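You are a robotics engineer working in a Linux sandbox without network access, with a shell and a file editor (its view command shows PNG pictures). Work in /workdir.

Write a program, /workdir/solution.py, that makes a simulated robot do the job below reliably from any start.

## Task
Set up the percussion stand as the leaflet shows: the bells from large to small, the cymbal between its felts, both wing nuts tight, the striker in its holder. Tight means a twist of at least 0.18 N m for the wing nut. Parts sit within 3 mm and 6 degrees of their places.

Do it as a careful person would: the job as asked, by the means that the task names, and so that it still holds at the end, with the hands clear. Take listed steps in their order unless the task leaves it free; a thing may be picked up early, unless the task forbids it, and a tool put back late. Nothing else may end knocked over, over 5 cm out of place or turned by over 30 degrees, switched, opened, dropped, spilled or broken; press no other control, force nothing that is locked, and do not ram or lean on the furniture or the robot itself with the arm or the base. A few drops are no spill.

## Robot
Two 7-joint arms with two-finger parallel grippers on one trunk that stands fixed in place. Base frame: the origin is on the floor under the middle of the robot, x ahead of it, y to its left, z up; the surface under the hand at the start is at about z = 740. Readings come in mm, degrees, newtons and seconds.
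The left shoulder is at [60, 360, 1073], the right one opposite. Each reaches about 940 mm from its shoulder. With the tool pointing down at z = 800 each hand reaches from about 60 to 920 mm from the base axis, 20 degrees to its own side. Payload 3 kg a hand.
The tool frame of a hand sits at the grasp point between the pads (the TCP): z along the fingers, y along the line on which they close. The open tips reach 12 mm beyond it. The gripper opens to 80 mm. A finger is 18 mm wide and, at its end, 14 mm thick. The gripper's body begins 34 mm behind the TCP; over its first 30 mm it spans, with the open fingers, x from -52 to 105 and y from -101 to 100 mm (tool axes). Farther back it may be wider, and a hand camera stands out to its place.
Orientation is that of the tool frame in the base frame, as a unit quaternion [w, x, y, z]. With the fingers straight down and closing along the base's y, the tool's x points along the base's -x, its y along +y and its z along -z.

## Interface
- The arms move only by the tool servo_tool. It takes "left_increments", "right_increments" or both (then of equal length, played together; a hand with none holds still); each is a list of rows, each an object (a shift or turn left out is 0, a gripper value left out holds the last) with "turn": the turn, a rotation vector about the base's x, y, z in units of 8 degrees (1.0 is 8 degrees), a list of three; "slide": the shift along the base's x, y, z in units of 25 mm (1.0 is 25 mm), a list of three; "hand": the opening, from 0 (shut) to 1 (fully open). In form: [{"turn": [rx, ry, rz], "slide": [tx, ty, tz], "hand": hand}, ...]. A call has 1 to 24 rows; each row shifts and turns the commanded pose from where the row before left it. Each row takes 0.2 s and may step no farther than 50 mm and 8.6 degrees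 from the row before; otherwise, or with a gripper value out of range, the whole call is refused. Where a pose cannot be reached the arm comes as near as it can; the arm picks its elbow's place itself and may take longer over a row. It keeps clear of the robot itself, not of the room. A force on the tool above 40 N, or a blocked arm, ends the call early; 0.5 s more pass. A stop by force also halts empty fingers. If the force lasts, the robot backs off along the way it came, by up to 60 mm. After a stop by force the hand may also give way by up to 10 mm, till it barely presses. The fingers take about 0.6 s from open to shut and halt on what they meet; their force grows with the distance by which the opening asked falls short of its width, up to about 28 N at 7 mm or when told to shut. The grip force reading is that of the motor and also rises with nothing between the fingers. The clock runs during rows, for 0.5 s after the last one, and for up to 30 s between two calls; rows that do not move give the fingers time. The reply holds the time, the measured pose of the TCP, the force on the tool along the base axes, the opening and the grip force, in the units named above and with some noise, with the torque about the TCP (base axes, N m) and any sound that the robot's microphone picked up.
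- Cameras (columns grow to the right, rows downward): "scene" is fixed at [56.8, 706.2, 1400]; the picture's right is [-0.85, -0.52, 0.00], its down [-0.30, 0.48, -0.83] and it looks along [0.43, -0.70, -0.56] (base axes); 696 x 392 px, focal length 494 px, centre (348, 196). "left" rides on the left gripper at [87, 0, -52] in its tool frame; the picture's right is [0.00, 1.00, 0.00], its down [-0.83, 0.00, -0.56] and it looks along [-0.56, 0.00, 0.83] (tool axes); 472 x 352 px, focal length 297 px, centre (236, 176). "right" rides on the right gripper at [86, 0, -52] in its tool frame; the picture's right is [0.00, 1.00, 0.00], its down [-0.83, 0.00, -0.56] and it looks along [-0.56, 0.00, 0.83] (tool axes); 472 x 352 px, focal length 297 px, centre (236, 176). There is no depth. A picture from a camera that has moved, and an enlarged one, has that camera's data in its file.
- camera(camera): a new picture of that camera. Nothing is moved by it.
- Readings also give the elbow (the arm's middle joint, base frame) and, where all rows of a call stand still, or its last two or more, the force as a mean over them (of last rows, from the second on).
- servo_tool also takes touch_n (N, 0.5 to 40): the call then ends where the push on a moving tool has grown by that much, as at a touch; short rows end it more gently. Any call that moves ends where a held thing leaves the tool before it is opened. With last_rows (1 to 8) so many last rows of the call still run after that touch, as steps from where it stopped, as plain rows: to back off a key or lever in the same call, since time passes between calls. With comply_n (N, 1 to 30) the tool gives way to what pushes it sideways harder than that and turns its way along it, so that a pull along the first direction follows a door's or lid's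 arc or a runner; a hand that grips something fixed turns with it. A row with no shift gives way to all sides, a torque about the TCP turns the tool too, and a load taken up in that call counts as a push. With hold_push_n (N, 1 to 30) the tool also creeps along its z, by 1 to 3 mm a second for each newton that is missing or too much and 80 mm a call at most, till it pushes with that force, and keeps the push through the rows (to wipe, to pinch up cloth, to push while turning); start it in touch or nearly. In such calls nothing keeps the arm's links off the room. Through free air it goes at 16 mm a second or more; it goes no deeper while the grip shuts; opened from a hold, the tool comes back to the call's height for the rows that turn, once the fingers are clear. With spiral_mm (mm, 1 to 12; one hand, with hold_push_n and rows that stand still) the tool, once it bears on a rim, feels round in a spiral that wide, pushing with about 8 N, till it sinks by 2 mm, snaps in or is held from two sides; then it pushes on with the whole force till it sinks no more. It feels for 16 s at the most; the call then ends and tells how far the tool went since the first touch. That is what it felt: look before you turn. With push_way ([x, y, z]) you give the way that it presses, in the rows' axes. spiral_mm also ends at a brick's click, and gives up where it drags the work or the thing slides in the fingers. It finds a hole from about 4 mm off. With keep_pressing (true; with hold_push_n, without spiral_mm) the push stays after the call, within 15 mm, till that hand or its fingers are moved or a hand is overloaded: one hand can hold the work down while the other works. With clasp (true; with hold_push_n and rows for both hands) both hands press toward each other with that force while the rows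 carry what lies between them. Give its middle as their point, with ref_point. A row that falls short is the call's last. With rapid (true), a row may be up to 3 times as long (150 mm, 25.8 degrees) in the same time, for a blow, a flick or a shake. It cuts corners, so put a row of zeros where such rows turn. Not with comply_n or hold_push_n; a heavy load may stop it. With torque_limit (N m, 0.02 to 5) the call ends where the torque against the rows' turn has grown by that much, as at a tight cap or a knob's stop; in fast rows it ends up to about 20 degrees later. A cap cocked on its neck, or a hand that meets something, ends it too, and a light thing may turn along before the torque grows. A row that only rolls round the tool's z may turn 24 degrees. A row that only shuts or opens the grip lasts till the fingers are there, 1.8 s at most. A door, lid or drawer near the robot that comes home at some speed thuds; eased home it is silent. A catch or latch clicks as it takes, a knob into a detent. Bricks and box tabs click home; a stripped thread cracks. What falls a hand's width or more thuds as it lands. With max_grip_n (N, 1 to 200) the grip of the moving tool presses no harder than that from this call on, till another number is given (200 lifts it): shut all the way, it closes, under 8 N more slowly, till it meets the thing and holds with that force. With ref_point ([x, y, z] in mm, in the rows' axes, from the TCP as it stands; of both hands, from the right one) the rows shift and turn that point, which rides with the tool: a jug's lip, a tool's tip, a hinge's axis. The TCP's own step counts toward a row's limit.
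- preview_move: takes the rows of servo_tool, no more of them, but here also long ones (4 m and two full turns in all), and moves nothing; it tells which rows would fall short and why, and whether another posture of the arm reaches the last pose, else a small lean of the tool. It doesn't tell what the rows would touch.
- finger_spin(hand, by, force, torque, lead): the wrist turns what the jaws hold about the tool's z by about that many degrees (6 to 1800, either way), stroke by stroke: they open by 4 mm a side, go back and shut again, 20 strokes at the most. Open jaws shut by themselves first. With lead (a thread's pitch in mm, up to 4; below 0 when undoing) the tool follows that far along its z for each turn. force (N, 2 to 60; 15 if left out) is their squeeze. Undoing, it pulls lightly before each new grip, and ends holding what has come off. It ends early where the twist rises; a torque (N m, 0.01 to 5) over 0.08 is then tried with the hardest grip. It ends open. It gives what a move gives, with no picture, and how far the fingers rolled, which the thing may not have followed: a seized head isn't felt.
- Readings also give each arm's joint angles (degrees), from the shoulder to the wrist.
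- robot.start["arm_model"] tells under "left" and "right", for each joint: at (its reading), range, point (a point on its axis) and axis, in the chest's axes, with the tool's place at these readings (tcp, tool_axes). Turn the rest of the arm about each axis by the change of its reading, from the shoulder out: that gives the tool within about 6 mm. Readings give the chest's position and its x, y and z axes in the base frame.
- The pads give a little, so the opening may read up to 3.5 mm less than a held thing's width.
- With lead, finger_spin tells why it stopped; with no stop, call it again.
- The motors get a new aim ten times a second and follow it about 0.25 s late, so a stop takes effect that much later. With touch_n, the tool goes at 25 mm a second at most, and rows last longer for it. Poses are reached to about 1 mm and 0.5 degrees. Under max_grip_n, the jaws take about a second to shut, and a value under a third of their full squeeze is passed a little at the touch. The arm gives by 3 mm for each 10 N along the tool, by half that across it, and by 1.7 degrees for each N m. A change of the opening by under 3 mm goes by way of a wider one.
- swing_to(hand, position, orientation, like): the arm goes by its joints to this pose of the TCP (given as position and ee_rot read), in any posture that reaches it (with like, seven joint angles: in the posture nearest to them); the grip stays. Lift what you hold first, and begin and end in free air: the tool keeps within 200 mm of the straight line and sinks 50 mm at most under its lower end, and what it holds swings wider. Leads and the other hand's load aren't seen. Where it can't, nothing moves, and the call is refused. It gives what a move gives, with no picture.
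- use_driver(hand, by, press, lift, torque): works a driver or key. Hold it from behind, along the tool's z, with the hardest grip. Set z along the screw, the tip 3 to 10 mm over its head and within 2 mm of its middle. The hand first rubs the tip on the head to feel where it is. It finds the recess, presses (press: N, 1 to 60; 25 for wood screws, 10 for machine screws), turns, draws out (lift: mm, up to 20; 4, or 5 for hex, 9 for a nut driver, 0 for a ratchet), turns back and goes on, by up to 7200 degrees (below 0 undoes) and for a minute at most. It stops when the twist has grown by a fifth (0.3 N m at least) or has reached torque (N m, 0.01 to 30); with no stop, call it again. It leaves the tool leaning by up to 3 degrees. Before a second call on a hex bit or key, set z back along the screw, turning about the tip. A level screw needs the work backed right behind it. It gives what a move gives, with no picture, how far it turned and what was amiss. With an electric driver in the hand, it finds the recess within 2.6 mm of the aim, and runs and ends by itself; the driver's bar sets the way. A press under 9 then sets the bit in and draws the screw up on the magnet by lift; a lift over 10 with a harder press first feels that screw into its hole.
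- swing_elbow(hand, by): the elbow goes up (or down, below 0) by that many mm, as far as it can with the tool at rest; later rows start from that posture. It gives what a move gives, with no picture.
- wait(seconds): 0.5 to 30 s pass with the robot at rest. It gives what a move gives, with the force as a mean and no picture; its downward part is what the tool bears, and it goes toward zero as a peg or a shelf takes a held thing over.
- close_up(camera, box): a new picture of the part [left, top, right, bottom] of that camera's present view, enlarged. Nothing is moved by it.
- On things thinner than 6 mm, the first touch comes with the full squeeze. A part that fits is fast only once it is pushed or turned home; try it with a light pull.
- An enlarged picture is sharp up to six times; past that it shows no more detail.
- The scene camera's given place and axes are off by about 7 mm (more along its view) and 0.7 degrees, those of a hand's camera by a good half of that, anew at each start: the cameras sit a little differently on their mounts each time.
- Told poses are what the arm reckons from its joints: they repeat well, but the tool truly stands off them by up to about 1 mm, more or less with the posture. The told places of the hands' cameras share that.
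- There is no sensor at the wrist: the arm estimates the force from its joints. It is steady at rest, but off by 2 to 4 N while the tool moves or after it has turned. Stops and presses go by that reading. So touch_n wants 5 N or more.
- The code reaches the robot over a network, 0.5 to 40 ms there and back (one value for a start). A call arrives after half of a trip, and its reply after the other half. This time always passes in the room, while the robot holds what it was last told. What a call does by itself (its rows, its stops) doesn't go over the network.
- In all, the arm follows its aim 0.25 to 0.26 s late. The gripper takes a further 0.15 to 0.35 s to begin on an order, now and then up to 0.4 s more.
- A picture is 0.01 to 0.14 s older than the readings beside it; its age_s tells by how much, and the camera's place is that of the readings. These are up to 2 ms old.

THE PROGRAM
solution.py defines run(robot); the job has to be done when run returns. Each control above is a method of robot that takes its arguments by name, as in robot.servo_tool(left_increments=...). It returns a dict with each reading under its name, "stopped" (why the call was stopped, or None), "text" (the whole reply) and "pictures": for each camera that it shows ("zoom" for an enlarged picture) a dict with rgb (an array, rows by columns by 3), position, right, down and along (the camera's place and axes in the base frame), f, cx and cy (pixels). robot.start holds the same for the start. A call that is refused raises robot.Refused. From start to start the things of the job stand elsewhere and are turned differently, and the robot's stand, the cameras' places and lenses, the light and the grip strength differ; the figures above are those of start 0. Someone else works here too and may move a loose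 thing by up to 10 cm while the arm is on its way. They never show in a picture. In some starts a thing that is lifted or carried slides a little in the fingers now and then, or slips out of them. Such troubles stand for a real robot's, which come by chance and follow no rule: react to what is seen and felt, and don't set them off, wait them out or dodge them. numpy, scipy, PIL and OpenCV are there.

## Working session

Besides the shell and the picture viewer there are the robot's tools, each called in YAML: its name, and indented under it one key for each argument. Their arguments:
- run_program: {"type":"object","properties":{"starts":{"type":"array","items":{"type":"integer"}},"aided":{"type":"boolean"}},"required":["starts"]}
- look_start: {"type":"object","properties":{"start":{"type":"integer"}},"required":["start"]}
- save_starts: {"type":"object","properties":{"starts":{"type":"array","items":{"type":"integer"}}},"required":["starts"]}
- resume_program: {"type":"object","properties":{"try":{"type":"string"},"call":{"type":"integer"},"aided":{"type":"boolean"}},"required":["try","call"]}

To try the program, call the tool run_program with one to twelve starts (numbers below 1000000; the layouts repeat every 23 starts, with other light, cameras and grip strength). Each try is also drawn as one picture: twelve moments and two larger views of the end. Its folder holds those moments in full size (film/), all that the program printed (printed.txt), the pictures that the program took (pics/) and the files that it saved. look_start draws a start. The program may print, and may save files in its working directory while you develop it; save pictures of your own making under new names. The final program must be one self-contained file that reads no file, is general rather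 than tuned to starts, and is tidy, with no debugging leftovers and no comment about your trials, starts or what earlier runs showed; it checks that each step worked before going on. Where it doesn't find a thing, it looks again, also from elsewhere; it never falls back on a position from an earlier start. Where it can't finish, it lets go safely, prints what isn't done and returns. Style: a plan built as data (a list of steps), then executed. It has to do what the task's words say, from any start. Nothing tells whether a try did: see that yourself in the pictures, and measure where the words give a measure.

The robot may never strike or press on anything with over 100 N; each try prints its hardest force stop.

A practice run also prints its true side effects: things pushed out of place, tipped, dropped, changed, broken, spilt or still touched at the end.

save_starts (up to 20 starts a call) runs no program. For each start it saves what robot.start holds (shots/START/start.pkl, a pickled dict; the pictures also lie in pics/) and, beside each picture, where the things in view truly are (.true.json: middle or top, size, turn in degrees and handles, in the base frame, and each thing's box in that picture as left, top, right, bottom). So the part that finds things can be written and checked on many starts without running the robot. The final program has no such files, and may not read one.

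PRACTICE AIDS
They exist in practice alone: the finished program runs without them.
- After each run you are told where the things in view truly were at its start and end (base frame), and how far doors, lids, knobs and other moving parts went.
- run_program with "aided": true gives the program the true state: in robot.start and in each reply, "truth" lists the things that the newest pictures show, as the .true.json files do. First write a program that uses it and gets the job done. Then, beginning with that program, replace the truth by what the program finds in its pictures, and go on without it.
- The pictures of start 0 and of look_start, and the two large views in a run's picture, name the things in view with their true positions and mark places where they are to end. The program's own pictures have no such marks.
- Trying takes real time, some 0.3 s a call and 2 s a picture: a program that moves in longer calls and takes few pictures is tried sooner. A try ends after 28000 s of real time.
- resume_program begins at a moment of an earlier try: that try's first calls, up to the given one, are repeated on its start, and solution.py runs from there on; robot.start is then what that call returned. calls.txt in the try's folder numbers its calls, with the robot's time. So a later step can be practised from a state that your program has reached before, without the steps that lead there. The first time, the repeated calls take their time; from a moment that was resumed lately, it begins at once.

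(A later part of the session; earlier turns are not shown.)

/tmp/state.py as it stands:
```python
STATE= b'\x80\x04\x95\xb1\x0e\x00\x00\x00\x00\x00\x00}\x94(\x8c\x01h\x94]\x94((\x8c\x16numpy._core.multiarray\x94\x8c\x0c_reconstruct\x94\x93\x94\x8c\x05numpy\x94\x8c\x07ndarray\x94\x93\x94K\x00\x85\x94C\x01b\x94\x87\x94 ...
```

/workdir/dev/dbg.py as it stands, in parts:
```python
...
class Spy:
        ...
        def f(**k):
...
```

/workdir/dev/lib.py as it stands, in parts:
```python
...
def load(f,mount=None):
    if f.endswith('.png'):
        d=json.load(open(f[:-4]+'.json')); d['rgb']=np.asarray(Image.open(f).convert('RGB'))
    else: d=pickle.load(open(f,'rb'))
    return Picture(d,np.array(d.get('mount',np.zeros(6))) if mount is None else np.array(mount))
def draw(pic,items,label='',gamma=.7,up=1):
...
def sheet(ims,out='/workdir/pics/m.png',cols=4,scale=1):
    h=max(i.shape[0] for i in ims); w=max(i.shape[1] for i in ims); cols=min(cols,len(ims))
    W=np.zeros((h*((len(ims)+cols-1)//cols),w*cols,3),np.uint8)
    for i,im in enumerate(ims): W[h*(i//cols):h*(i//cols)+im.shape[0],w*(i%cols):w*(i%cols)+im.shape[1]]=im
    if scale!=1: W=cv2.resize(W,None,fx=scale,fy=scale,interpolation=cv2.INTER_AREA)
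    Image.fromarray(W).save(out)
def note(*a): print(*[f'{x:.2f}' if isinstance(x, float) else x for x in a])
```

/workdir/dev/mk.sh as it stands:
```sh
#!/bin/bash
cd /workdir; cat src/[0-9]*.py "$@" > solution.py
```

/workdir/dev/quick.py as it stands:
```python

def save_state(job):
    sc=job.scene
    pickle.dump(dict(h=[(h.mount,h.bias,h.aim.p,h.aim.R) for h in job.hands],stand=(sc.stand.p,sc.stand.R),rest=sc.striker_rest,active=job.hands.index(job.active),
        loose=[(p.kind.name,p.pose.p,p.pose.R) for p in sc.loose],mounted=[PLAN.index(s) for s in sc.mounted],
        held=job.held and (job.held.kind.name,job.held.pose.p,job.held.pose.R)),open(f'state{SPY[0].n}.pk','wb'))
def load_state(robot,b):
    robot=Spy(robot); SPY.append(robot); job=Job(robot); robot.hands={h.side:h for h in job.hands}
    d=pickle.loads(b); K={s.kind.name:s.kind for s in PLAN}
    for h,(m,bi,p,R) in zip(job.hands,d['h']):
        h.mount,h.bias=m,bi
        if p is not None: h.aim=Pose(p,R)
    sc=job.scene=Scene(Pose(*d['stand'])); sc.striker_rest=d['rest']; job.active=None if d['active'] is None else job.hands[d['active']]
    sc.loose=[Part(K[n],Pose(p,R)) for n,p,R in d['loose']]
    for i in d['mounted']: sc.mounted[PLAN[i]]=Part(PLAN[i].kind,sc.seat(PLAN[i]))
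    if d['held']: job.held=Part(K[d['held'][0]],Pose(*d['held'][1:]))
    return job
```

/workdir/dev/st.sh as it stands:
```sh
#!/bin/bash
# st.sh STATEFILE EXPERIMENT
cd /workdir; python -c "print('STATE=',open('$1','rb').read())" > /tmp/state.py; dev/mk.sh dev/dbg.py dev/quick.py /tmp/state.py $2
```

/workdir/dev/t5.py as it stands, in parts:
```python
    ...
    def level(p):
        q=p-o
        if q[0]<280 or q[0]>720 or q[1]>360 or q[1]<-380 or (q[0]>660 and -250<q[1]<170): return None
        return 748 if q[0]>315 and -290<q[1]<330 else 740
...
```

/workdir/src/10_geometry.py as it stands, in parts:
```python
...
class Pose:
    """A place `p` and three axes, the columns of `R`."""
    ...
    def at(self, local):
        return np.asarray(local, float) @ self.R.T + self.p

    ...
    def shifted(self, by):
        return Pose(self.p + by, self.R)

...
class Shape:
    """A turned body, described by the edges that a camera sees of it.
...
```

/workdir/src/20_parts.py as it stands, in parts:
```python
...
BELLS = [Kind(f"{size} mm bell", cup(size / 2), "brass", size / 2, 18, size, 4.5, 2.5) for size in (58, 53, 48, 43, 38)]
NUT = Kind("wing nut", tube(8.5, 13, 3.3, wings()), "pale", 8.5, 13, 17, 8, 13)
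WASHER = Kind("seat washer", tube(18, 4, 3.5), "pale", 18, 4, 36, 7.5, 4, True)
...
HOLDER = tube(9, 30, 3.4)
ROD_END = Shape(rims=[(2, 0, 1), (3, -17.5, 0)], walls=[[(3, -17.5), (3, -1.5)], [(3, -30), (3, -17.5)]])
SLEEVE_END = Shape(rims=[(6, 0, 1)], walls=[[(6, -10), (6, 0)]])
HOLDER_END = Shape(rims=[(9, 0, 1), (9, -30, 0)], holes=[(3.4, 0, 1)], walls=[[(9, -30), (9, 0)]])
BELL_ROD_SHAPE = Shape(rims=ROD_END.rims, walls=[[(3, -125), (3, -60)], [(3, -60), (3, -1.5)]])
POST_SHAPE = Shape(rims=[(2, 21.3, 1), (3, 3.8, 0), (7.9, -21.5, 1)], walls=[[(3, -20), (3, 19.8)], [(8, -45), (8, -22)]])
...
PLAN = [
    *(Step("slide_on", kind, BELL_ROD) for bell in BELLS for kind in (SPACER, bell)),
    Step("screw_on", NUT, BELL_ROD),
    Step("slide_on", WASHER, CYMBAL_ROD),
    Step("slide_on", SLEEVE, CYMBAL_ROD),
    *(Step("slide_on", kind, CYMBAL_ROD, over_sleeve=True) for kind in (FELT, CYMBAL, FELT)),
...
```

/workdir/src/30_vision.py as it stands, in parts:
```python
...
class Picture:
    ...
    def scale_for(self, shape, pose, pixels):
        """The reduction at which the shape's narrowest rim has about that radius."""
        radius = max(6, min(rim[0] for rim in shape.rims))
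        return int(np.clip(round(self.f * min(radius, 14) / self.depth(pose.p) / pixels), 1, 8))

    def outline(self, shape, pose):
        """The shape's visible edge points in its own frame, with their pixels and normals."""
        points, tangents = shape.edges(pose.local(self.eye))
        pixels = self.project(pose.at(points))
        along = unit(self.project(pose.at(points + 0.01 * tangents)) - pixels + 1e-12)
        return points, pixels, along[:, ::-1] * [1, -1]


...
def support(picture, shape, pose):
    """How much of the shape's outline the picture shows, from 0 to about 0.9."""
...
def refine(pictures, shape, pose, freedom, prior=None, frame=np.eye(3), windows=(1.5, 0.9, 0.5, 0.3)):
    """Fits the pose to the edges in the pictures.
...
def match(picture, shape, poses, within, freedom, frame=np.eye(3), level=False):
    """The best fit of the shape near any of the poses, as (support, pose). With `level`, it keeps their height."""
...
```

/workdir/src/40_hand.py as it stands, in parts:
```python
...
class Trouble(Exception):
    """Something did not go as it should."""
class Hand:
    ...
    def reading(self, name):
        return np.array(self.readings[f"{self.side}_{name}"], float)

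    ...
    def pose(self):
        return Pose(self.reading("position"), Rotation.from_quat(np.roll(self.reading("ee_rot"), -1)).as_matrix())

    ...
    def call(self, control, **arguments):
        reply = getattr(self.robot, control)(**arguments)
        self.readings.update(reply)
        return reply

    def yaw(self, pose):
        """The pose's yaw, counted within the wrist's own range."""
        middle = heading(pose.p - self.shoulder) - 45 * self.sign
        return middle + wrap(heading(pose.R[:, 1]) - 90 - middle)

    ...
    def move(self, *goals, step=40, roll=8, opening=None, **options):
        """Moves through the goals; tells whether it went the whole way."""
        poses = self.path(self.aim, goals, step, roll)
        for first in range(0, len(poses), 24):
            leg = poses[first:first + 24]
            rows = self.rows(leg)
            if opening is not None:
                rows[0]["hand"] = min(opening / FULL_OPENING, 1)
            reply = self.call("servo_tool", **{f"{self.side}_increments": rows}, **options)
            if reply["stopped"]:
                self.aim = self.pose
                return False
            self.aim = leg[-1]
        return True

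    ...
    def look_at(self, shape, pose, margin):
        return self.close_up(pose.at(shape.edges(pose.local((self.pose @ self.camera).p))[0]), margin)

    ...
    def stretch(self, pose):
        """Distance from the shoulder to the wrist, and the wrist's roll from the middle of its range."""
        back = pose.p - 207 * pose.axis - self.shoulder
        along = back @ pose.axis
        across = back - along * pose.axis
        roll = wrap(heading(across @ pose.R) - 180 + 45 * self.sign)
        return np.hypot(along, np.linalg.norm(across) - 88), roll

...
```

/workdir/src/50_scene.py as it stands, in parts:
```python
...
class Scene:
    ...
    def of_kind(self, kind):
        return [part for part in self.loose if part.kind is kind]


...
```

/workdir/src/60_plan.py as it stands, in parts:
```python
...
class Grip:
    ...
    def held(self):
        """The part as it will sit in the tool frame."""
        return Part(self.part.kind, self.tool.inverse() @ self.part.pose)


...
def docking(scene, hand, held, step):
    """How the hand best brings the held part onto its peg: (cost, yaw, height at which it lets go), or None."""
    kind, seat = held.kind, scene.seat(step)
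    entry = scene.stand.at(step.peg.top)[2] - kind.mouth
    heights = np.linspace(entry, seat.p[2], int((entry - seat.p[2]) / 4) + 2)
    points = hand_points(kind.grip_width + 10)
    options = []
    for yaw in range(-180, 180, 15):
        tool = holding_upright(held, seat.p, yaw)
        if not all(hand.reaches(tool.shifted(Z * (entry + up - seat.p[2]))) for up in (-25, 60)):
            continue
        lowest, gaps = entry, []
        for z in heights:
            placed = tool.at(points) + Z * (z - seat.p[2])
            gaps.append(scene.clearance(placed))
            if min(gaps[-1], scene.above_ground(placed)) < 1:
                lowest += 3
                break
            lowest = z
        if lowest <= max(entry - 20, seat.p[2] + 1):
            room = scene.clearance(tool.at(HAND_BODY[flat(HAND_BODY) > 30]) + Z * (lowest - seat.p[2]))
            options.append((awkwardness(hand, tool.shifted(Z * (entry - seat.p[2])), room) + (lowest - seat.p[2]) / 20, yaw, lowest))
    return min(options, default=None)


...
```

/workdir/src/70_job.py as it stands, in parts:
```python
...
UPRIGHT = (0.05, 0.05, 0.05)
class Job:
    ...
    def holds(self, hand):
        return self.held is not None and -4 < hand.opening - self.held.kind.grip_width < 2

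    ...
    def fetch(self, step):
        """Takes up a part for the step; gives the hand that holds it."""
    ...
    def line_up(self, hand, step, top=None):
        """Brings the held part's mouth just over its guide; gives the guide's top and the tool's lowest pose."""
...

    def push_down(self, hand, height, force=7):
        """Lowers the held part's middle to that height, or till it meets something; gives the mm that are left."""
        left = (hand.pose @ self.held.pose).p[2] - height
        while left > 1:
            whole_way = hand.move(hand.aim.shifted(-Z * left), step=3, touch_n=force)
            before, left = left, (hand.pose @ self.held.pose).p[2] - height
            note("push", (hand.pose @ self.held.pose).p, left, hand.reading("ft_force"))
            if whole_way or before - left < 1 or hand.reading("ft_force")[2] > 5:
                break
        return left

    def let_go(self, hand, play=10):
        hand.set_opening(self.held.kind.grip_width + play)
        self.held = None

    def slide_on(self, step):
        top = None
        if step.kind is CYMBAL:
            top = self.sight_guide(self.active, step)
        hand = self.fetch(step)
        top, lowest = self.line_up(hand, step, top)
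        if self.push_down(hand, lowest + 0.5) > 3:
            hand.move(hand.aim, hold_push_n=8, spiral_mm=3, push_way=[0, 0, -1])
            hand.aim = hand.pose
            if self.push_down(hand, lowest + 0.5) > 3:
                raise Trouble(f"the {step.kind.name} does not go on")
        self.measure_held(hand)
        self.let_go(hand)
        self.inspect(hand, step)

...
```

run_program:
  starts: [0]
  aided: true

```text
start 0: the program ran to its end; ended at 590 s after 266 calls; force stops 1, the hardest at 40 N; side effects: none; picture: runs/010_start0/film.png
truly, at the start (base frame, mm): bell spacer middle [304.0, 109.0, 750.0], turned 144.0 degrees; cup bell middle [465.0, 285.0, 757.0], turned 90.0 degrees; bell spacer middle [537.0, 194.0, 758.0], turned 141.0 degrees; cup bell middle [370.0, 195.0, 757.0], turned 90.0 degrees; bell spacer middle [459.0, 44.0, 758.0], turned 170.0 degrees; cup bell middle [560.0, 285.0, 757.0], turned 90.0 degrees; bell spacer middle [426.0, -109.0, 758.0], turned -95.0 degrees; cup bell middle [370.0, 285.0, 757.0], turned 90.0 degrees; bell spacer middle [389.0, -116.0, 758.0], turned -102.0 degrees; cup bell middle [478.0, 205.0, 757.0], turned 86.0 degrees; seat washer middle [440.0, -170.0, 754.0], turned 90.0 degrees; cymbal sleeve middle [462.0, -266.0, 760.0], turned -64.0 degrees; cymbal felt middle [365.0, -175.0, 754.0], turned 90.0 degrees; china cymbal middle [560.0, -202.0, 760.0], turned 90.0 degrees; cymbal felt middle [376.0, -247.0, 754.0], turned -32.0 degrees; bell striker middle [614.0, 217.0, 820.0], turned 90.0 degrees
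truly, at the end (base frame, mm): cup bell middle [540.0, 95.0, 776.0], turned 6.0 degrees; bell spacer middle [540.0, 96.0, 863.0], turned 92.0 degrees; cup bell middle [540.0, 95.0, 799.0], turned 104.0 degrees; cup bell middle [540.0, 95.0, 821.0], turned 0.0 degrees; cup bell middle [540.0, 96.0, 844.0], turned 50.0 degrees; cup bell middle [540.0, 94.0, 866.0], turned 18.0 degrees; seat washer middle [440.0, -170.0, 754.0], turned 90.0 degrees; cymbal sleeve middle [462.0, -266.0, 760.0], turned -64.0 degrees; cymbal felt middle [365.0, -175.0, 754.0], turned 90.0 degrees; china cymbal middle [560.0, -202.0, 760.0], turned 90.0 degrees; cymbal felt middle [376.0, -247.0, 754.0], turned -32.0 degrees; bell striker middle [614.0, 217.0, 820.0], turned 90.0 degrees; wing nut middle [455.0, 143.0, 759.0], turned 50.0 degrees; wing nut middle [435.0, -40.0, 759.0], turned -120.0 degrees; percussion stand middle [540.0, 40.0, 818.0], turned -90.0 degrees; work board middle [580.0, 20.0, 761.0], turned -90.0 degrees
```

```bash
cd /workdir; grep -E '^#.*(STEP|held|guide|push|inspect)|stopped' runs/010_start0/log.txt | sed 's/ on the bell rod//; s/J=\[[^]]*\]//; s/servo_tool//; s/the commanded pose.*//' | cut -c1-260
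```

```text
# 2 STEP spacer 0.64
# 13 held spacer 0.74 [0.52 0.17 7.56] [ 0.87  0.06 -0.61] [0.21 0.25] 15.10
# 16 guide spacer 0.66 [540.2   95.8  888.93] [ 0.52 -0.31  0.04]
# 17 held spacer 0.70 [0.52 0.01 7.59] [ 0.   -0.16  0.03] [0.19 0.1 ] 15.10
# 25 push [540.06  95.88 854.81] -0.70 [ 0.7  0.  -0.1]
# 26 held spacer 0.54 [0.42 0.31 7.71] [-0.1   0.3   0.11] [-0.26  0.11] 14.90
# 29 inspect spacer 0.53 [540.77  95.93 773.99] [ 1.09 -0.18  0.1 ] 0.30 True
# 29 STEP 58 mm bell 79.70
# 40 held 58 mm bell 0.70 [0.53 1.22 5.99] [0.4  1.88 0.75] [ 0.8  -0.86] 57.50
# 43 guide 58 mm bell 0.68 [540.25  95.93 888.91] [ 0.56 -0.19  0.02]
# 45 held 58 mm bell 0.57 [1.42 0.22 6.05] [ 0.89 -1.    0.06] [ 0.78 -0.57] 57.50
48  {'left_increments': 11, 'touch_n': 7} t=117.6 p=[542.0, 95.9, 871.2] o=57.5 g=27.6 F=[0.2, -2.3, -0.2] T=[0.04, 0.08, 0.0]  ["stopped in row 9 (left hand): the force on the tool changed by as much as was asked; 
# 48 push [540.6   96.41 865.16] 10.39 [ 0.2 -2.3 -0.2]
49  {'left_increments': 4, 'touch_n': 7} t=118.7 p=[542.0, 95.8, 871.2] o=57.5 g=27.7 F=[0.4, 0.0, 0.4] T=[0.21, 0.07, 0.24]  ["stopped in row 3 (left hand): the force on the tool changed by as much as was asked; 
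# 49 push [540.6   96.31 865.16] 10.39 [0.4 0.  0.4]
50  {'left_increments': 1, 'hold_push_n': 8, 'spiral_mm': 3, 'push_way': [0, 0, -1]} t=123.5 p=[540.8, 95.9, 854.8] o=57.5 g=27.6 F=[0.7, 0.6, -0.8] T=[0.03, 0.06, 0.11]  ['the left tool went since the first touch: [-1.2, 0.4, -16.1]', 'stopped in row 1 (left 
# 52 held 58 mm bell 0.40 [1.71 0.39 5.67] [ 0.3   0.17 -0.38] [ 0.45 -0.81] 57.50
# 55 inspect 58 mm bell 0.59 [539.8   96.28 777.39] [ 0.12  0.16 -0.  ] 0.65 True
# 55 STEP spacer 103.32
# 65 held spacer 0.78 [-0.26  0.26  8.69] [0.26 0.4  0.33] [0.15 0.08] 15.40
# 68 guide spacer 0.65 [540.25  96.11 888.92] [ 0.57 -0.01  0.03]
# 69 held spacer 0.75 [-0.65  0.54  8.76] [-0.39  0.29  0.07] [ 0.1  -0.05] 15.40
# 77 push [539.89  96.47 850.04] -1.10 [ 2.3 -0.5  0.6]
# 78 held spacer 0.55 [-0.42 -0.01  8.68] [ 0.23 -0.55 -0.09] [-0.03 -0.03] 15.40
# 81 inspect spacer 0.63 [540.16  96.07 795.86] [ 0.47 -0.05 -0.53] 0.29 True
# 81 STEP 53 mm bell 170.58
# 92 held 53 mm bell 0.69 [-0.58  0.11  4.51] [ 0.26 -0.48  0.15] [0.83 0.05] 52.40
# 95 guide 53 mm bell 0.68 [540.18  96.28 888.92] [0.5  0.17 0.03]
# 97 held 53 mm bell 0.61 [-0.49  0.4   4.52] [0.09 0.29 0.01] [0.61 0.25] 52.40
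102  {'left_increments': 9, 'touch_n': 7} t=241.9 p=[539.8, 95.9, 870.0] o=52.4 g=28.1 F=[1.1, -0.7, -0.3] T=[0.09, 0.14, 0.07]  ["stopped in row 9 (left hand): the force on the tool changed by as much as was asked; 
# 102 push [540.34  96.21 865.48] 7.09 [ 1.1 -0.7 -0.3]
103  {'left_increments': 3, 'touch_n': 7} t=243.0 p=[539.8, 95.9, 870.0] o=52.4 g=28.3 F=[0.0, 1.3, 0.4] T=[-0.13, 0.07, 0.0]  ["stopped in row 3 (left hand): the force on the tool changed by as much as was asked; 
# 103 push [540.34  96.21 865.48] 7.09 [0.  1.3 0.4]
104  {'left_increments': 1, 'hold_push_n': 8, 'spiral_mm': 3, 'push_way': [0, 0, -1]} t=247.6 p=[539.5, 96.4, 855.2] o=52.1 g=28.3 F=[-1.0, 0.2, -0.2] T=[-0.05, -0.11, -0.03]  ['the left tool went since the first touch: [-0.2, 0.4, -14.7]', 'stops so far: 1, t
# 106 held 53 mm bell 0.38 [-7.74 -0.09 -0.82] [-7.25 -0.49 -5.34] [9.75 0.3 ] 52.10
# 109 inspect 53 mm bell 0.57 [539.93  96.26 800.03] [0.25 0.14 0.14] 0.81 True
# 109 STEP spacer 193.89
# 119 held spacer 0.68 [0.38 0.29 7.74] [0.51 0.79 0.15] [ 0.01 -0.01] 14.60
# 122 guide spacer 0.65 [540.21  96.16 888.92] [0.52 0.04 0.03]
# 123 held spacer 0.69 [0.14 0.4  7.7 ] [-0.23  0.11 -0.04] [-0.05 -0.07] 14.60
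130  {'left_increments': 17, 'touch_n': 7} t=318.8 p=[540.3, 95.5, 889.2] o=14.6 g=27.8 F=[-0.2, 1.4, 0.9] T=[-0.1, -0.12, 0.07]  ['stops so far: 1, the hardest at 40 N', "stopped in row 9 (left hand): the force on the tool changed by as much as was asked; 
# 130 push [540.28  95.89 881.5 ] 28.63 [-0.2  1.4  0.9]
131  {'left_increments': 10, 'touch_n': 7} t=319.8 p=[540.3, 95.6, 889.2] o=14.3 g=27.6 F=[0.3, -1.4, -0.7] T=[0.16, 0.02, 0.09]  ['stops so far: 1, the hardest at 40 N', "stopped in row 3 (left hand): the force on the tool changed by as much as was asked; 
# 131 push [540.28  95.99 881.5 ] 28.63 [ 0.3 -1.4 -0.7]
132  {'left_increments': 1, 'hold_push_n': 8, 'spiral_mm': 3, 'push_way': [0, 0, -1]} t=326.2 p=[540.1, 96.4, 855.2] o=14.3 g=28.2 F=[0.2, -2.1, 0.5] T=[0.07, 0.16, 0.12]  ['the left tool went since the first touch: [-0.3, 1.0, -34.1]', 'stops so far: 1, the h
# 133 held spacer 0.50 [0.35 0.13 7.7 ] [ 0.21 -0.27 -0.  ] [-0.18 -0.12] 14.30
# 136 inspect spacer 0.63 [540.43  96.41 818.8 ] [ 0.75  0.29 -0.09] 0.34 True
# 136 STEP 48 mm bell 255.78
# 147 held 48 mm bell 0.71 [-0.48  1.01  4.87] [-0.64  0.77  0.34] [0.5  0.22] 47.50
# 150 guide 48 mm bell 0.65 [540.17  95.89 888.91] [ 0.49 -0.23  0.02]
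# 152 held 48 mm bell 0.61 [1.28 0.07 5.42] [ 1.77 -0.94  0.55] [0.62 0.18] 47.50
# 156 push [539.76  95.73 855.48] -0.41 [-0.8 -0.6 -0.1]
# 158 held 48 mm bell 0.32 [0.72 0.52 4.91] [-0.56  0.45 -0.51] [0.53 0.09] 47.50
# 161 inspect 48 mm bell 0.50 [540.07  95.78 822.72] [ 0.39 -0.34  0.33] 0.89 True
# 161 STEP spacer 266.94
# 171 held spacer 0.75 [ 0.25  0.25 12.68] [-0.24  1.29 -0.29] [0.23 0.63] 14.90
# 174 guide spacer 0.62 [540.24  96.1  888.92] [ 0.56 -0.02  0.03]
# 175 held spacer 0.69 [ 0.21  0.24 12.65] [-0.04 -0.02 -0.02] [0.1  0.51] 14.90
183  {'left_increments': 18, 'touch_n': 7} t=431.7 p=[540.5, 95.4, 894.4] o=14.9 g=27.3 F=[0.2, 0.8, 0.5] T=[-0.09, -0.06, 0.04]  ['stops so far: 1, the hardest at 40 N', "stopped in row 9 (left hand): the force on the tool changed by as much as was asked; 
# 183 push [540.39  95.78 881.75] 33.03 [0.2 0.8 0.5]
184  {'left_increments': 12, 'touch_n': 7} t=432.7 p=[540.5, 95.4, 893.9] o=14.9 g=27.9 F=[0.7, -0.3, -2.2] T=[0.06, 0.1, -0.02]  ['stops so far: 1, the hardest at 40 N', "stopped in row 3 (left hand): the force on the tool changed by as much as was asked; 
# 184 push [540.39  95.78 881.25] 32.53 [ 0.7 -0.3 -2.2]
185  {'left_increments': 1, 'hold_push_n': 8, 'spiral_mm': 3, 'push_way': [0, 0, -1]} t=441.4 p=[539.2, 95.4, 854.9] o=14.9 g=28.2 F=[1.3, -1.6, -0.2] T=[0.24, 0.03, -0.19]  ['the left tool went since the first touch: [-1.0, 0.3, 0.0]', 'stops so far: 1, the h
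# 186 held spacer 0.49 [ 0.39  0.53 12.59] [ 0.17  0.3  -0.06] [-0.5   0.05] 14.90
# 189 inspect spacer 0.66 [539.49  95.87 841.23] [-0.19 -0.25 -0.16] 0.28 True
# 189 STEP 43 mm bell 313.41
# 201 held 43 mm bell 0.68 [0.78 0.45 6.87] [0.93 0.91 0.83] [ 0.51 -0.76] 40.50
# 204 guide 43 mm bell 0.59 [539.6   94.19 886.85] [-0.06 -0.05  0.04]
# 206 held 43 mm bell 0.65 [ 0.91 -0.27  6.85] [ 0.14 -0.72 -0.03] [ 0.61 -0.85] 40.50
209  {'right_increments': 10, 'touch_n': 7} t=494.5 p=[540.7, 94.8, 869.8] o=40.5 g=27.5 F=[0.3, 0.5, 0.2] T=[-0.22, -0.01, 0.02]  ['stops so far: 1, the hardest at 40 N', "stopped in row 9 (right hand): the force on the tool changed by as much as was asked; 
# 209 push [539.83  94.17 862.97] 9.16 [0.3 0.5 0.2]
210  {'right_increments': 4, 'touch_n': 7} t=495.7 p=[540.8, 94.8, 869.8] o=40.5 g=27.5 F=[-0.3, -0.4, 0.3] T=[0.07, 0.07, 0.01]  ['stops so far: 1, the hardest at 40 N', "stopped in row 3 (right hand): the force on the tool changed by as much as was asked; 
# 210 push [539.93  94.17 862.97] 9.16 [-0.3 -0.4  0.3]
211  {'right_increments': 1, 'hold_push_n': 8, 'spiral_mm': 3, 'push_way': [0, 0, -1]} t=500.5 p=[539.9, 95.1, 853.7] o=40.5 g=27.7 F=[0.5, 1.0, 1.2] T=[-0.01, 0.19, 0.03]  ['the right tool went since the first touch: [-0.9, 0.1, -16.4]', 'stops so far: 1, the
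# 213 held 43 mm bell 0.38 [ 0.89 -0.13  7.08] [-0.02  0.14  0.24] [ 0.56 -0.85] 40.50
# 216 inspect 43 mm bell 0.54 [538.62  94.5  842.86] [-1.04  0.27  0.05] 0.28 True
# 216 STEP spacer 339.10
# 226 held spacer 0.72 [0.47 0.39 8.32] [0.79 0.53 0.32] [ 0.01 -0.02] 15.10
# 229 guide spacer 0.66 [539.46  94.23 886.85] [-0.2  -0.01  0.04]
# 230 held spacer 0.74 [ 0.88 -0.3   8.55] [ 0.41 -0.69  0.23] [-0.14 -0.1 ] 15.10
# 238 push [539.46  94.19 861.85] -0.46 [ 0.2 -0.6  0.5]
# 239 held spacer 0.50 [ 0.67 -0.09  8.48] [-0.21  0.21 -0.07] [-0.27 -0.02] 15.10
# 242 inspect spacer 0.58 [539.46  94.49 861.43] [-0.21  0.25 -0.38] 0.14 True
# 242 STEP 38 mm bell 359.28
# 253 held 38 mm bell 0.67 [-0.13  1.05  6.48] [0.93 0.5  1.01] [ 0.54 -0.67] 35.60
# 256 guide 38 mm bell 0.41 [539.3   94.23 886.82] [-0.36 -0.    0.01]
# 258 held 38 mm bell 0.66 [ 0.68 -0.18  6.65] [ 0.82 -1.23  0.17] [ 0.51 -0.97] 35.60
# 261 push [539.46  94.14 865.26] -0.55 [-0.6 -0.8 -1.2]
# 263 held 38 mm bell 0.38 [ 1.89 -0.36  7.67] [ 1.2  -0.18  1.02] [25.52 -0.84] 35.60
# 266 inspect 38 mm bell 0.56 [539.49  93.52 865.33] [-0.17 -0.72  0.02] 0.26 True
```

```bash
cd /workdir && cat > dev/e5.py <<'E'
def run(robot):
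    job=load_state(robot,STATE)
    a,b=job.scene.of_kind(NUT); a.pose.p[:2]=455,143; b.pose.p[:2]=435,-40
    step=PLAN[10]
    hand=job.fetch(step); top,low=job.line_up(hand,step); note('yaw',hand.yaw(hand.aim),hand.stretch(hand.aim)); save_state(job)
    job.push_down(hand,top[2]+6.5-8); save_state(job)
    hand.look_at(NUT.shape,hand.pose@job.held.pose,10)
    def roll(by,**k):
        n=int(abs(by)/15); return hand.call('servo_tool',**{f'{hand.side}_increments':[{'turn':[0,0,by/n/8]}]*n},**k)
    for i in range(4): roll(-30,hold_push_n=5,torque_limit=0.4)
    hand.look_at(NUT.shape,hand.pose@job.held.pose,10)
E
dev/st.sh runs/010_start0/state266.pk dev/e5.py; cat > dev/l.sh <<'E'
#!/bin/bash
# l.sh RUN PATTERN [width]
grep -aE "$2" /workdir/runs/$1*/log.txt | sed -E 's/ on the (bell|cymbal) rod//; s/servo_tool//; s/; the commanded pose[^"]*//; s/_increments//; s/.stops so far[^N]*N.,? ?//; s/\[\]$//; s/\x27//g; s/, /,/g; s/the force on the tool changed by as much as was asked/TOUCH/' | cut -c1-${3:-230}
E
chmod +x dev/l.sh
```

```text
(no output)
```

resume_program:
  try: "010_start0"
  call: 266

```text
start 0: the program crashed; ended at 606 s after 15 calls; force stops 1, the hardest at 40 N; side effects: perc nut is still touched; picture: runs/011_start0/film.png
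truly, at the start (base frame, mm): bell spacer middle [304.0, 109.0, 750.0], turned 144.0 degrees; cup bell middle [465.0, 285.0, 757.0], turned 90.0 degrees; bell spacer middle [537.0, 194.0, 758.0], turned 141.0 degrees; cup bell middle [370.0, 195.0, 757.0], turned 90.0 degrees; bell spacer middle [459.0, 44.0, 758.0], turned 170.0 degrees; cup bell middle [560.0, 285.0, 757.0], turned 90.0 degrees; bell spacer middle [426.0, -109.0, 758.0], turned -95.0 degrees; cup bell middle [370.0, 285.0, 757.0], turned 90.0 degrees; bell spacer middle [389.0, -116.0, 758.0], turned -102.0 degrees; cup bell middle [478.0, 205.0, 757.0], turned 86.0 degrees; seat washer middle [440.0, -170.0, 754.0], turned 90.0 degrees; cymbal sleeve middle [462.0, -266.0, 760.0], turned -64.0 degrees; cymbal felt middle [365.0, -175.0, 754.0], turned 90.0 degrees; china cymbal middle [560.0, -202.0, 760.0], turned 90.0 degrees; cymbal felt middle [376.0, -247.0, 754.0], turned -32.0 degrees; bell striker middle [614.0, 217.0, 820.0], turned 90.0 degrees
truly, at the end (base frame, mm): cup bell middle [540.0, 95.0, 776.0], turned 6.0 degrees; bell spacer middle [540.0, 96.0, 863.0], turned 92.0 degrees; cup bell middle [540.0, 95.0, 799.0], turned 104.0 degrees; cup bell middle [540.0, 95.0, 821.0], turned 0.0 degrees; cup bell middle [540.0, 96.0, 844.0], turned 50.0 degrees; cup bell middle [540.0, 94.0, 866.0], turned 18.0 degrees; seat washer middle [440.0, -170.0, 754.0], turned 90.0 degrees; cymbal sleeve middle [462.0, -266.0, 760.0], turned -64.0 degrees; cymbal felt middle [365.0, -175.0, 754.0], turned 90.0 degrees; china cymbal middle [560.0, -202.0, 760.0], turned 90.0 degrees; cymbal felt middle [376.0, -247.0, 754.0], turned -32.0 degrees; bell striker middle [614.0, 217.0, 820.0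], turned 90.0 degrees; wing nut middle [455.0, 143.0, 759.0], turned 50.0 degrees; wing nut middle [540.0, 94.0, 923.0], turned -165.0 degrees; percussion stand middle [540.0, 40.0, 818.0], turned -90.0 degrees; work board middle [580.0, 20.0, 761.0], turned -90.0 degrees
Traceback (most recent call last):
  File "solution.py", line 1238, in run
    hand=job.fetch(step); top,low=job.line_up(hand,step); note('yaw',hand.yaw(hand.aim),hand.stretch(hand.aim)); save_state(job)
                                  ~~~~~~~~~~~^^^^^^^^^^^
  File "solution.py", line 1133, in line_up
    top = self.sight_guide(hand, step)
  File "solution.py", line 1118, in sight_guide
    raise Trouble(f"the {step.peg.name} is not where it was")
<run_path>.Trouble: the bell rod is not where it was
```

```bash
cd /workdir && dev/l.sh 011 '^#'; cat > dev/v.py <<'E'
from lib import *
run=glob.glob('/workdir/runs/'+sys.argv[1]+'*')[0]
fs=sorted(glob.glob(run+'/0*.pkl')+glob.glob(run+'/1*.pkl'))
sel=[]
for a in sys.argv[2:]:
    if a.startswith('-'): sel+=fs[int(a):]
    elif ':' in a: lo,hi=map(int,a.split(':')); sel+=[f for f in fs if lo<=int(f[-8:-4])<=hi]
    else: sel.append(f'{run}/{int(a):04d}.pkl')
sheet([draw(load(f),[],f[-8:-4]) for f in sel],cols=3 if len(sel)<7 else 4,scale=1 if len(sel)<4 else .75)
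E
cd dev; python v.py 011 -3
```

```text
# 5 recheck wing nut 0.64 [433.63 -40.43 752.75] [-1.37 -0.43 -2.67] [0. 0. 1.]
# 6 take wing nut right [433.63 -40.43 761.75] 60.11 0.00 33 11.44
# 8 recheck wing nut 0.60 [433.8  -40.42 753.84] [0.17 0.01 1.1 ] [-0.  0.  1.]
# 12 held wing nut 0.56 [-0.92  0.56  8.51] [0.44 0.7  0.26] [ 0.15 -0.35] 16.20
# 15 guide wing nut 0.29 [543.12  95.35 886.82] [3.46 1.11 0.01]
```

View /workdir/pics/m.png

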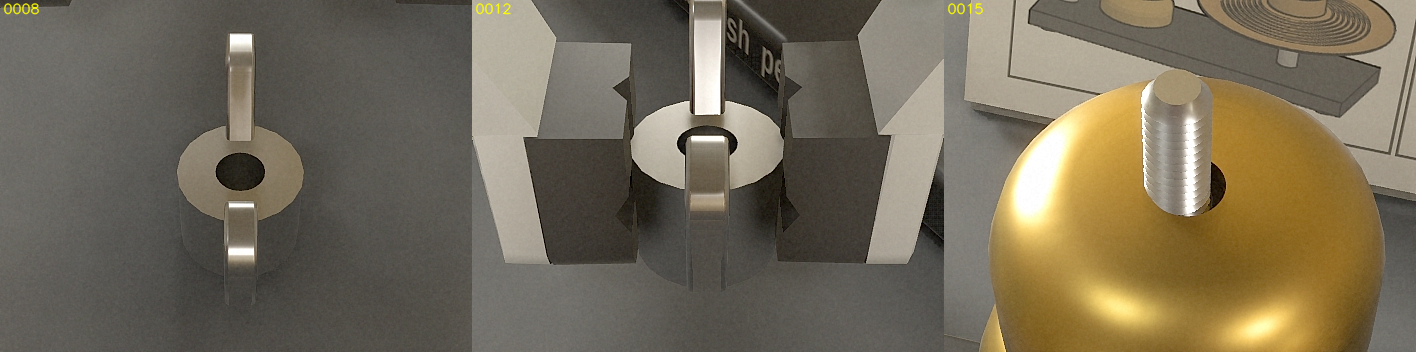

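```bash
cd /workdir && python - <<'E'
p='src/20_parts.py'; s=open(p).read()
s=s.replace('''ROD_END = Shape(rims=[(2, 0, 1), (3, -17.5, 0)], walls=[[(3, -17.5), (3, -1.5)], [(3, -30), (3, -17.5)]])''','''ROD_END = Shape(rims=[(1.9, 0, 1)], walls=[[(3, -10), (3, -1.8), (1.9, 0)]])''')
s=s.replace("BELL_ROD_SHAPE = Shape(rims=ROD_END.rims,","BELL_ROD_SHAPE = Shape(rims=[(2, 0, 1), (3, -17.5, 0)],")
open(p,'w').write(s)
p='src/70_job.py'; s=open(p).read()
a=s.index("    def push_down"); b=s.index("    def let_go")
s=s[:a]+'''    def level(self, hand):
        """The height of the held part's middle."""
        return hand.pose.at(self.held.pose.p)[2]

    def push_down(self, hand, height):
        """Lowers the held part's middle to that height, or till it meets something; gives the mm that are left."""
        left = self.level(hand) - height
        while left > 1:
            whole_way = hand.move(hand.aim.shifted(-Z * left), step=3, touch_n=7)
            before, left = left, self.level(hand) - height
            note("push", (hand.pose @ self.held.pose).p, left, hand.reading("ft_force"))
            if whole_way or before - left < 1:
                break
        return left

    def feel_in(self, hand):
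        """Rubs the part round in a widening spiral, bearing lightly, till it sinks."""
        start, caught = hand.aim, self.level(hand)
        for count in range(1, 30):
            radius, a = 0.4 + 0.5 * np.sqrt(count), 5 * np.sqrt(count)
            if not hand.move(start.shifted([radius * np.cos(a), radius * np.sin(a), -2.8])) or not self.holds(hand):
                break
            note("feel", hand.pose.p - start.p, self.level(hand) - caught, hand.reading("ft_force"))
            if self.level(hand) < caught - 1.7:
                return
        raise Trouble(f"the {self.held.kind.name} does not go on")

    def lower(self, hand, height):
        """Works the held part down its peg to that height."""
        for _ in range(5):
            if self.push_down(hand, height) < 2.5:
                return
            self.feel_in(hand)
        raise Trouble(f"the {self.held.kind.name} jams")

'''+s[b:]
a=s.index("        if self.push_down(hand, lowest + 0.5) > 3:"); b=s.index("        self.let_go(hand)\n        self.inspect")
s=s[:a]+"        self.lower(hand, lowest + 0.5)\n"+s[b:]
open(p,'w').write(s)
E
dev/st.sh runs/010_start0/state266.pk dev/e5.py
```

```text
(no output)
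```

resume_program:
  try: "010_start0"
  call: 266

```text
start 0: the program crashed; ended at 602 s after 12 calls; force stops 0; side effects: perc nut is still touched; picture: runs/012_start0/film.png
truly, at the start (base frame, mm): bell spacer middle [304.0, 109.0, 750.0], turned 144.0 degrees; cup bell middle [465.0, 285.0, 757.0], turned 90.0 degrees; bell spacer middle [537.0, 194.0, 758.0], turned 141.0 degrees; cup bell middle [370.0, 195.0, 757.0], turned 90.0 degrees; bell spacer middle [459.0, 44.0, 758.0], turned 170.0 degrees; cup bell middle [560.0, 285.0, 757.0], turned 90.0 degrees; bell spacer middle [426.0, -109.0, 758.0], turned -95.0 degrees; cup bell middle [370.0, 285.0, 757.0], turned 90.0 degrees; bell spacer middle [389.0, -116.0, 758.0], turned -102.0 degrees; cup bell middle [478.0, 205.0, 757.0], turned 86.0 degrees; seat washer middle [440.0, -170.0, 754.0], turned 90.0 degrees; cymbal sleeve middle [462.0, -266.0, 760.0], turned -64.0 degrees; cymbal felt middle [365.0, -175.0, 754.0], turned 90.0 degrees; china cymbal middle [560.0, -202.0, 760.0], turned 90.0 degrees; cymbal felt middle [376.0, -247.0, 754.0], turned -32.0 degrees; bell striker middle [614.0, 217.0, 820.0], turned 90.0 degrees
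truly, at the end (base frame, mm): cup bell middle [540.0, 95.0, 776.0], turned 6.0 degrees; cup bell middle [540.0, 95.0, 799.0], turned 104.0 degrees; cup bell middle [540.0, 95.0, 821.0], turned 0.0 degrees; cup bell middle [540.0, 96.0, 844.0], turned 50.0 degrees; cup bell middle [540.0, 94.0, 866.0], turned 18.0 degrees; cymbal felt middle [365.0, -175.0, 754.0], turned 90.0 degrees; china cymbal middle [560.0, -202.0, 760.0], turned 90.0 degrees; cymbal felt middle [376.0, -247.0, 754.0], turned -32.0 degrees; bell striker middle [614.0, 217.0, 820.0], turned 90.0 degrees; wing nut middle [455.0, 143.0, 759.0], turned 50.0 degrees; wing nut middle [434.0, -40.0, 800.0], turned -120.0 degrees; percussion stand middle [540.0, 40.0, 818.0], turned -90.0 degrees; work board middle [580.0, 20.0, 761.0], turned -90.0 degrees; percussion leaflet middle [742.0, -40.0, 881.0], turned -90.0 degrees; band t-shirt middle [446.0, 470.0, 771.0], its own corners (two of the hem, then the upper outer ends) [[546.0, 416.0, 746.0], [445.0, 526.0, 745.0], [447.0, 515.0, 762.0], [481.0, 388.0, 745.0]], the middle of its top edge [376.0, 495.0, 751.0], 21% lying open; shirt basket middle [450.0, 480.0, 770.0], turned -90.0 degrees
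Traceback (most recent call last):
  File "solution.py", line 1257, in run
    hand=job.fetch(step); top,low=job.line_up(hand,step); note('yaw',hand.yaw(hand.aim),hand.stretch(hand.aim)); save_state(job)
                                  ~~~~~~~~~~~^^^^^^^^^^^
  File "solution.py", line 1127, in line_up
    raise Trouble(f"the {kind.name} cannot be brought to its place as it is held")
<run_path>.Trouble: the wing nut cannot be brought to its place as it is held
```

```bash
cd /workdir && dev/l.sh 012 '.' | tail -22; cd dev; python v.py 012 -3
```

```text
1 camera {camera: left}
2 camera {camera: right}
3 preview_move {right: 5} [every row is in reach]
4  {right: 8} t=593.7 p=[426.1,-59.4,942.8] o=32.7 g=0.1 F=[-0.5,-1.3,-1.2] T=[0.31,-0.34,0.1] J=[17,-1,21,141,0,40,-20] 
5 close_up {camera: right,box: [183,82,289,161]}
# 5 recheck wing nut 0.65 [434.29 -40.25 753.17] [-0.71 -0.25 -2.25] [-0.  0.  1.]
6 preview_move {right: 5} [every row is in reach]
# 6 take wing nut right [434.29 -40.25 761.17] 59.95 0.00 33 11.10
7  {right: 6} t=597.2 p=[433.4,-40.7,805.0] o=32.7 g=0.0 F=[-1.1,-0.7,-0.9] T=[0.35,-0.41,0.02] J=[22,21,16,137,-15,22,-8] 
8 close_up {camera: right,box: [157,152,306,263]}
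# 8 recheck wing nut 0.60 [434.37 -40.59 753.46] [ 0.07 -0.34  0.29] [ 0. -0.  1.]
9  {right: 9,touch_n: 8} t=599.7 p=[434.4,-40.7,760.4] o=32.7 g=0.0 F=[-0.6,0.9,-0.6] T=[-0.25,-0.04,0.03] J=[24,28,12,135,-21,17,-4] 
10  {right: 1} t=600.6 p=[434.4,-40.7,760.2] o=16.2 g=27.8 F=[-0.7,-0.1,-0.7] T=[-0.14,-0.09,0.01] J=[24,28,12,135,-21,17,-4] 
11  {right: 4} t=601.9 p=[433.6,-40.8,800.7] o=16.2 g=27.9 F=[-0.6,0.0,-0.6] T=[-0.07,0.13,-0.15] J=[20,22,17,137,-17,21,-7] 
12 close_up {camera: right,box: [150,227,318,352]}
# 12 held wing nut 0.60 [0.05 0.21 6.37] [ 0.12  0.14 -0.36] [-0.07 -0.24] 16.20
```

View /workdir/pics/m.png

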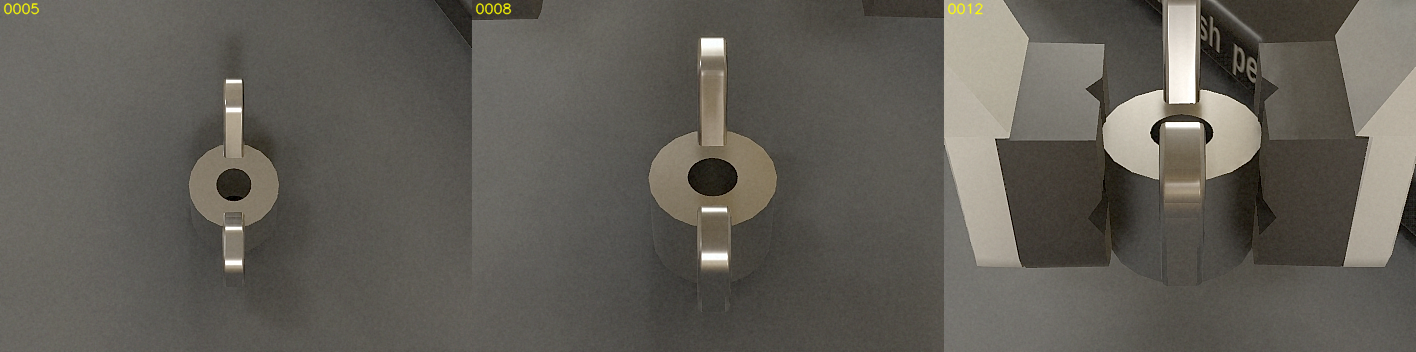

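```bash
cd /workdir && sed -i 's/max(entry - 20, seat.p\[2\] + 1)/max(entry - 20, seat.p[2] + 8)/' src/60_plan.py && sed -i 's/"pale", 8.5, 13, 17, 8, 13)/"pale", 8.5, 13, 17, 9, 13)/' src/20_parts.py && cat >> dev/quick.py <<'E'
def quiet(f):
    def g(robot):
        try: f(robot)
        except Exception as e:
            import traceback; note('CRASH',' | '.join(l.strip() for l in traceback.format_exc().split('\n')[-8:] if '^^' not in l))
    return g
E
sed -i 's/^def run/@quiet\ndef run/' dev/e5.py; dev/st.sh runs/010_start0/state266.pk dev/e5.py
```

```text
(no output)
```

resume_program:
  try: "010_start0"
  call: 266

```text
start 0: the program ran to its end; ended at 606 s after 15 calls; force stops 0; side effects: perc nut is still touched; picture: runs/013_start0/film.png
truly, at the start (base frame, mm): bell spacer middle [304.0, 109.0, 750.0], turned 144.0 degrees; cup bell middle [465.0, 285.0, 757.0], turned 90.0 degrees; bell spacer middle [537.0, 194.0, 758.0], turned 141.0 degrees; cup bell middle [370.0, 195.0, 757.0], turned 90.0 degrees; bell spacer middle [459.0, 44.0, 758.0], turned 170.0 degrees; cup bell middle [560.0, 285.0, 757.0], turned 90.0 degrees; bell spacer middle [426.0, -109.0, 758.0], turned -95.0 degrees; cup bell middle [370.0, 285.0, 757.0], turned 90.0 degrees; bell spacer middle [389.0, -116.0, 758.0], turned -102.0 degrees; cup bell middle [478.0, 205.0, 757.0], turned 86.0 degrees; seat washer middle [440.0, -170.0, 754.0], turned 90.0 degrees; cymbal sleeve middle [462.0, -266.0, 760.0], turned -64.0 degrees; cymbal felt middle [365.0, -175.0, 754.0], turned 90.0 degrees; china cymbal middle [560.0, -202.0, 760.0], turned 90.0 degrees; cymbal felt middle [376.0, -247.0, 754.0], turned -32.0 degrees; bell striker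 middle [614.0, 217.0, 820.0], turned 90.0 degrees
truly, at the end (base frame, mm): cup bell middle [540.0, 95.0, 776.0], turned 6.0 degrees; bell spacer middle [540.0, 96.0, 863.0], turned 92.0 degrees; cup bell middle [540.0, 95.0, 799.0], turned 104.0 degrees; cup bell middle [540.0, 95.0, 821.0], turned 0.0 degrees; cup bell middle [540.0, 96.0, 844.0], turned 50.0 degrees; cup bell middle [540.0, 94.0, 866.0], turned 18.0 degrees; seat washer middle [440.0, -170.0, 754.0], turned 90.0 degrees; cymbal sleeve middle [462.0, -266.0, 760.0], turned -64.0 degrees; cymbal felt middle [365.0, -175.0, 754.0], turned 90.0 degrees; china cymbal middle [560.0, -202.0, 760.0], turned 90.0 degrees; cymbal felt middle [376.0, -247.0, 754.0], turned -32.0 degrees; bell striker middle [614.0, 217.0, 820.0], turned 90.0 degrees; wing nut middle [455.0, 143.0, 759.0], turned 50.0 degrees; wing nut middle [540.0, 94.0, 923.0], turned -165.0 degrees; percussion stand middle [540.0, 40.0, 818.0], turned -90.0 degrees; work board middle [580.0, 20.0, 761.0], turned -90.0 degrees
```

```bash
cd /workdir && dev/l.sh 013 '.' | tail -22; cd dev; python v.py 013 -3
```

```text
1 camera {camera: left}
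2 camera {camera: right}
3 preview_move {right: 5} [every row is in reach]
4  {right: 8} t=593.4 p=[425.6,-59.7,942.6] o=32.7 g=0.1 F=[-0.8,-0.8,-2.7] T=[0.25,-0.34,0.08] J=[17,-1,21,141,0,40,-20] 
5 close_up {camera: right,box: [182,82,288,161]}
# 5 recheck wing nut 0.64 [433.84 -40.48 752.83] [-1.16 -0.48 -2.59] [-0.  0.  1.]
6 preview_move {right: 5} [every row is in reach]
# 6 take wing nut right [433.84 -40.48 761.83] 60.18 0.00 33 11.11
7  {right: 6} t=596.3 p=[433.1,-41.1,806.3] o=32.7 g=0.0 F=[-1.3,0.9,-0.6] T=[0.09,-0.44,0.1] J=[21,21,16,138,-15,22,-8] 
8 close_up {camera: right,box: [158,150,306,261]}
# 8 recheck wing nut 0.60 [434.62 -40.7  753.85] [ 0.78 -0.22  1.02] [ 0. -0.  1.]
9  {right: 9,touch_n: 8} t=598.7 p=[434.0,-40.9,761.9] o=32.7 g=0.0 F=[0.7,-2.6,-1.0] T=[0.25,0.19,0.02] J=[25,28,12,136,-19,17,-5] 
10  {right: 1} t=599.8 p=[434.0,-40.9,762.0] o=16.2 g=27.8 F=[0.5,-2.1,-1.3] T=[0.21,0.13,0.02] J=[25,28,12,136,-19,17,-5] 
11  {right: 5} t=601.3 p=[433.5,-41.2,801.8] o=16.2 g=27.9 F=[-0.3,-1.3,-0.3] T=[0.06,-0.02,0.01] J=[22,22,16,137,-16,21,-8] 
12 close_up {camera: right,box: [147,224,318,352]}
# 12 held wing nut 0.59 [-0.36  0.16  8.18] [0.11 0.61 0.03] [-0.12  0.04] 16.20
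13  {right: 12} t=605.1 p=[539.3,93.8,925.6] o=16.2 g=27.9 F=[0.0,-1.0,0.4] T=[0.02,0.15,-0.12] J=[28,29,16,101,-10,50,35] 
14 wait {seconds: 0.5} 
15 close_up {camera: right,box: [195,183,274,241]}
# 15 guide wing nut 0.27 [536.1  93.4 886.8] [-3.56 -0.84 -0.01]
# 15 CRASH hand=job.fetch(step); top,low=job.line_up(hand,step); note(yaw,hand.yaw(hand.aim),hand.stretch(hand.aim)); save_state(job) | File "solution.py",line 1133,in line_up | top = self.sight_guide(hand,step) | File "solution.p
```

```bash
cd /workdir/dev && cat > t6.py <<'E'
from lib import *
ims=[]
for f in ('013_start0/0015','010_start0/0256','010_start0/0204'):
    p=load(f'../runs/{f}.pkl'); pose=Pose([539.5,94.23,886.85])
    s,q=match(p,ROD_END,[pose],4,(1,1,.1,*UPRIGHT),level=True)
    r=refine([p],ROD_END,pose,(1,1,.1,*UPRIGHT))
    print(s,q.p,support(p,ROD_END,r),r.p,p.scale_for(ROD_END,pose,11),p.scale_for(ROD_END,pose,24),len(p.outline(ROD_END,pose)[0]))
    ims.append(draw(p,[(ROD_END,r)]))
sheet(ims)
E
python t6.py
```

```text
0.5101578364838764 [539.62  94.29 886.87] 0.510157916048207 [539.62  94.29 886.87] 8 4 96
0.501870912599335 [539.39  94.26 886.87] 0.5013903082236376 [539.39  94.25 886.86] 7 3 96
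0.5726947171289815 [539.78  94.25 886.86] 0.5734883222603411 [539.78  94.24 886.86] 7 3 96
```

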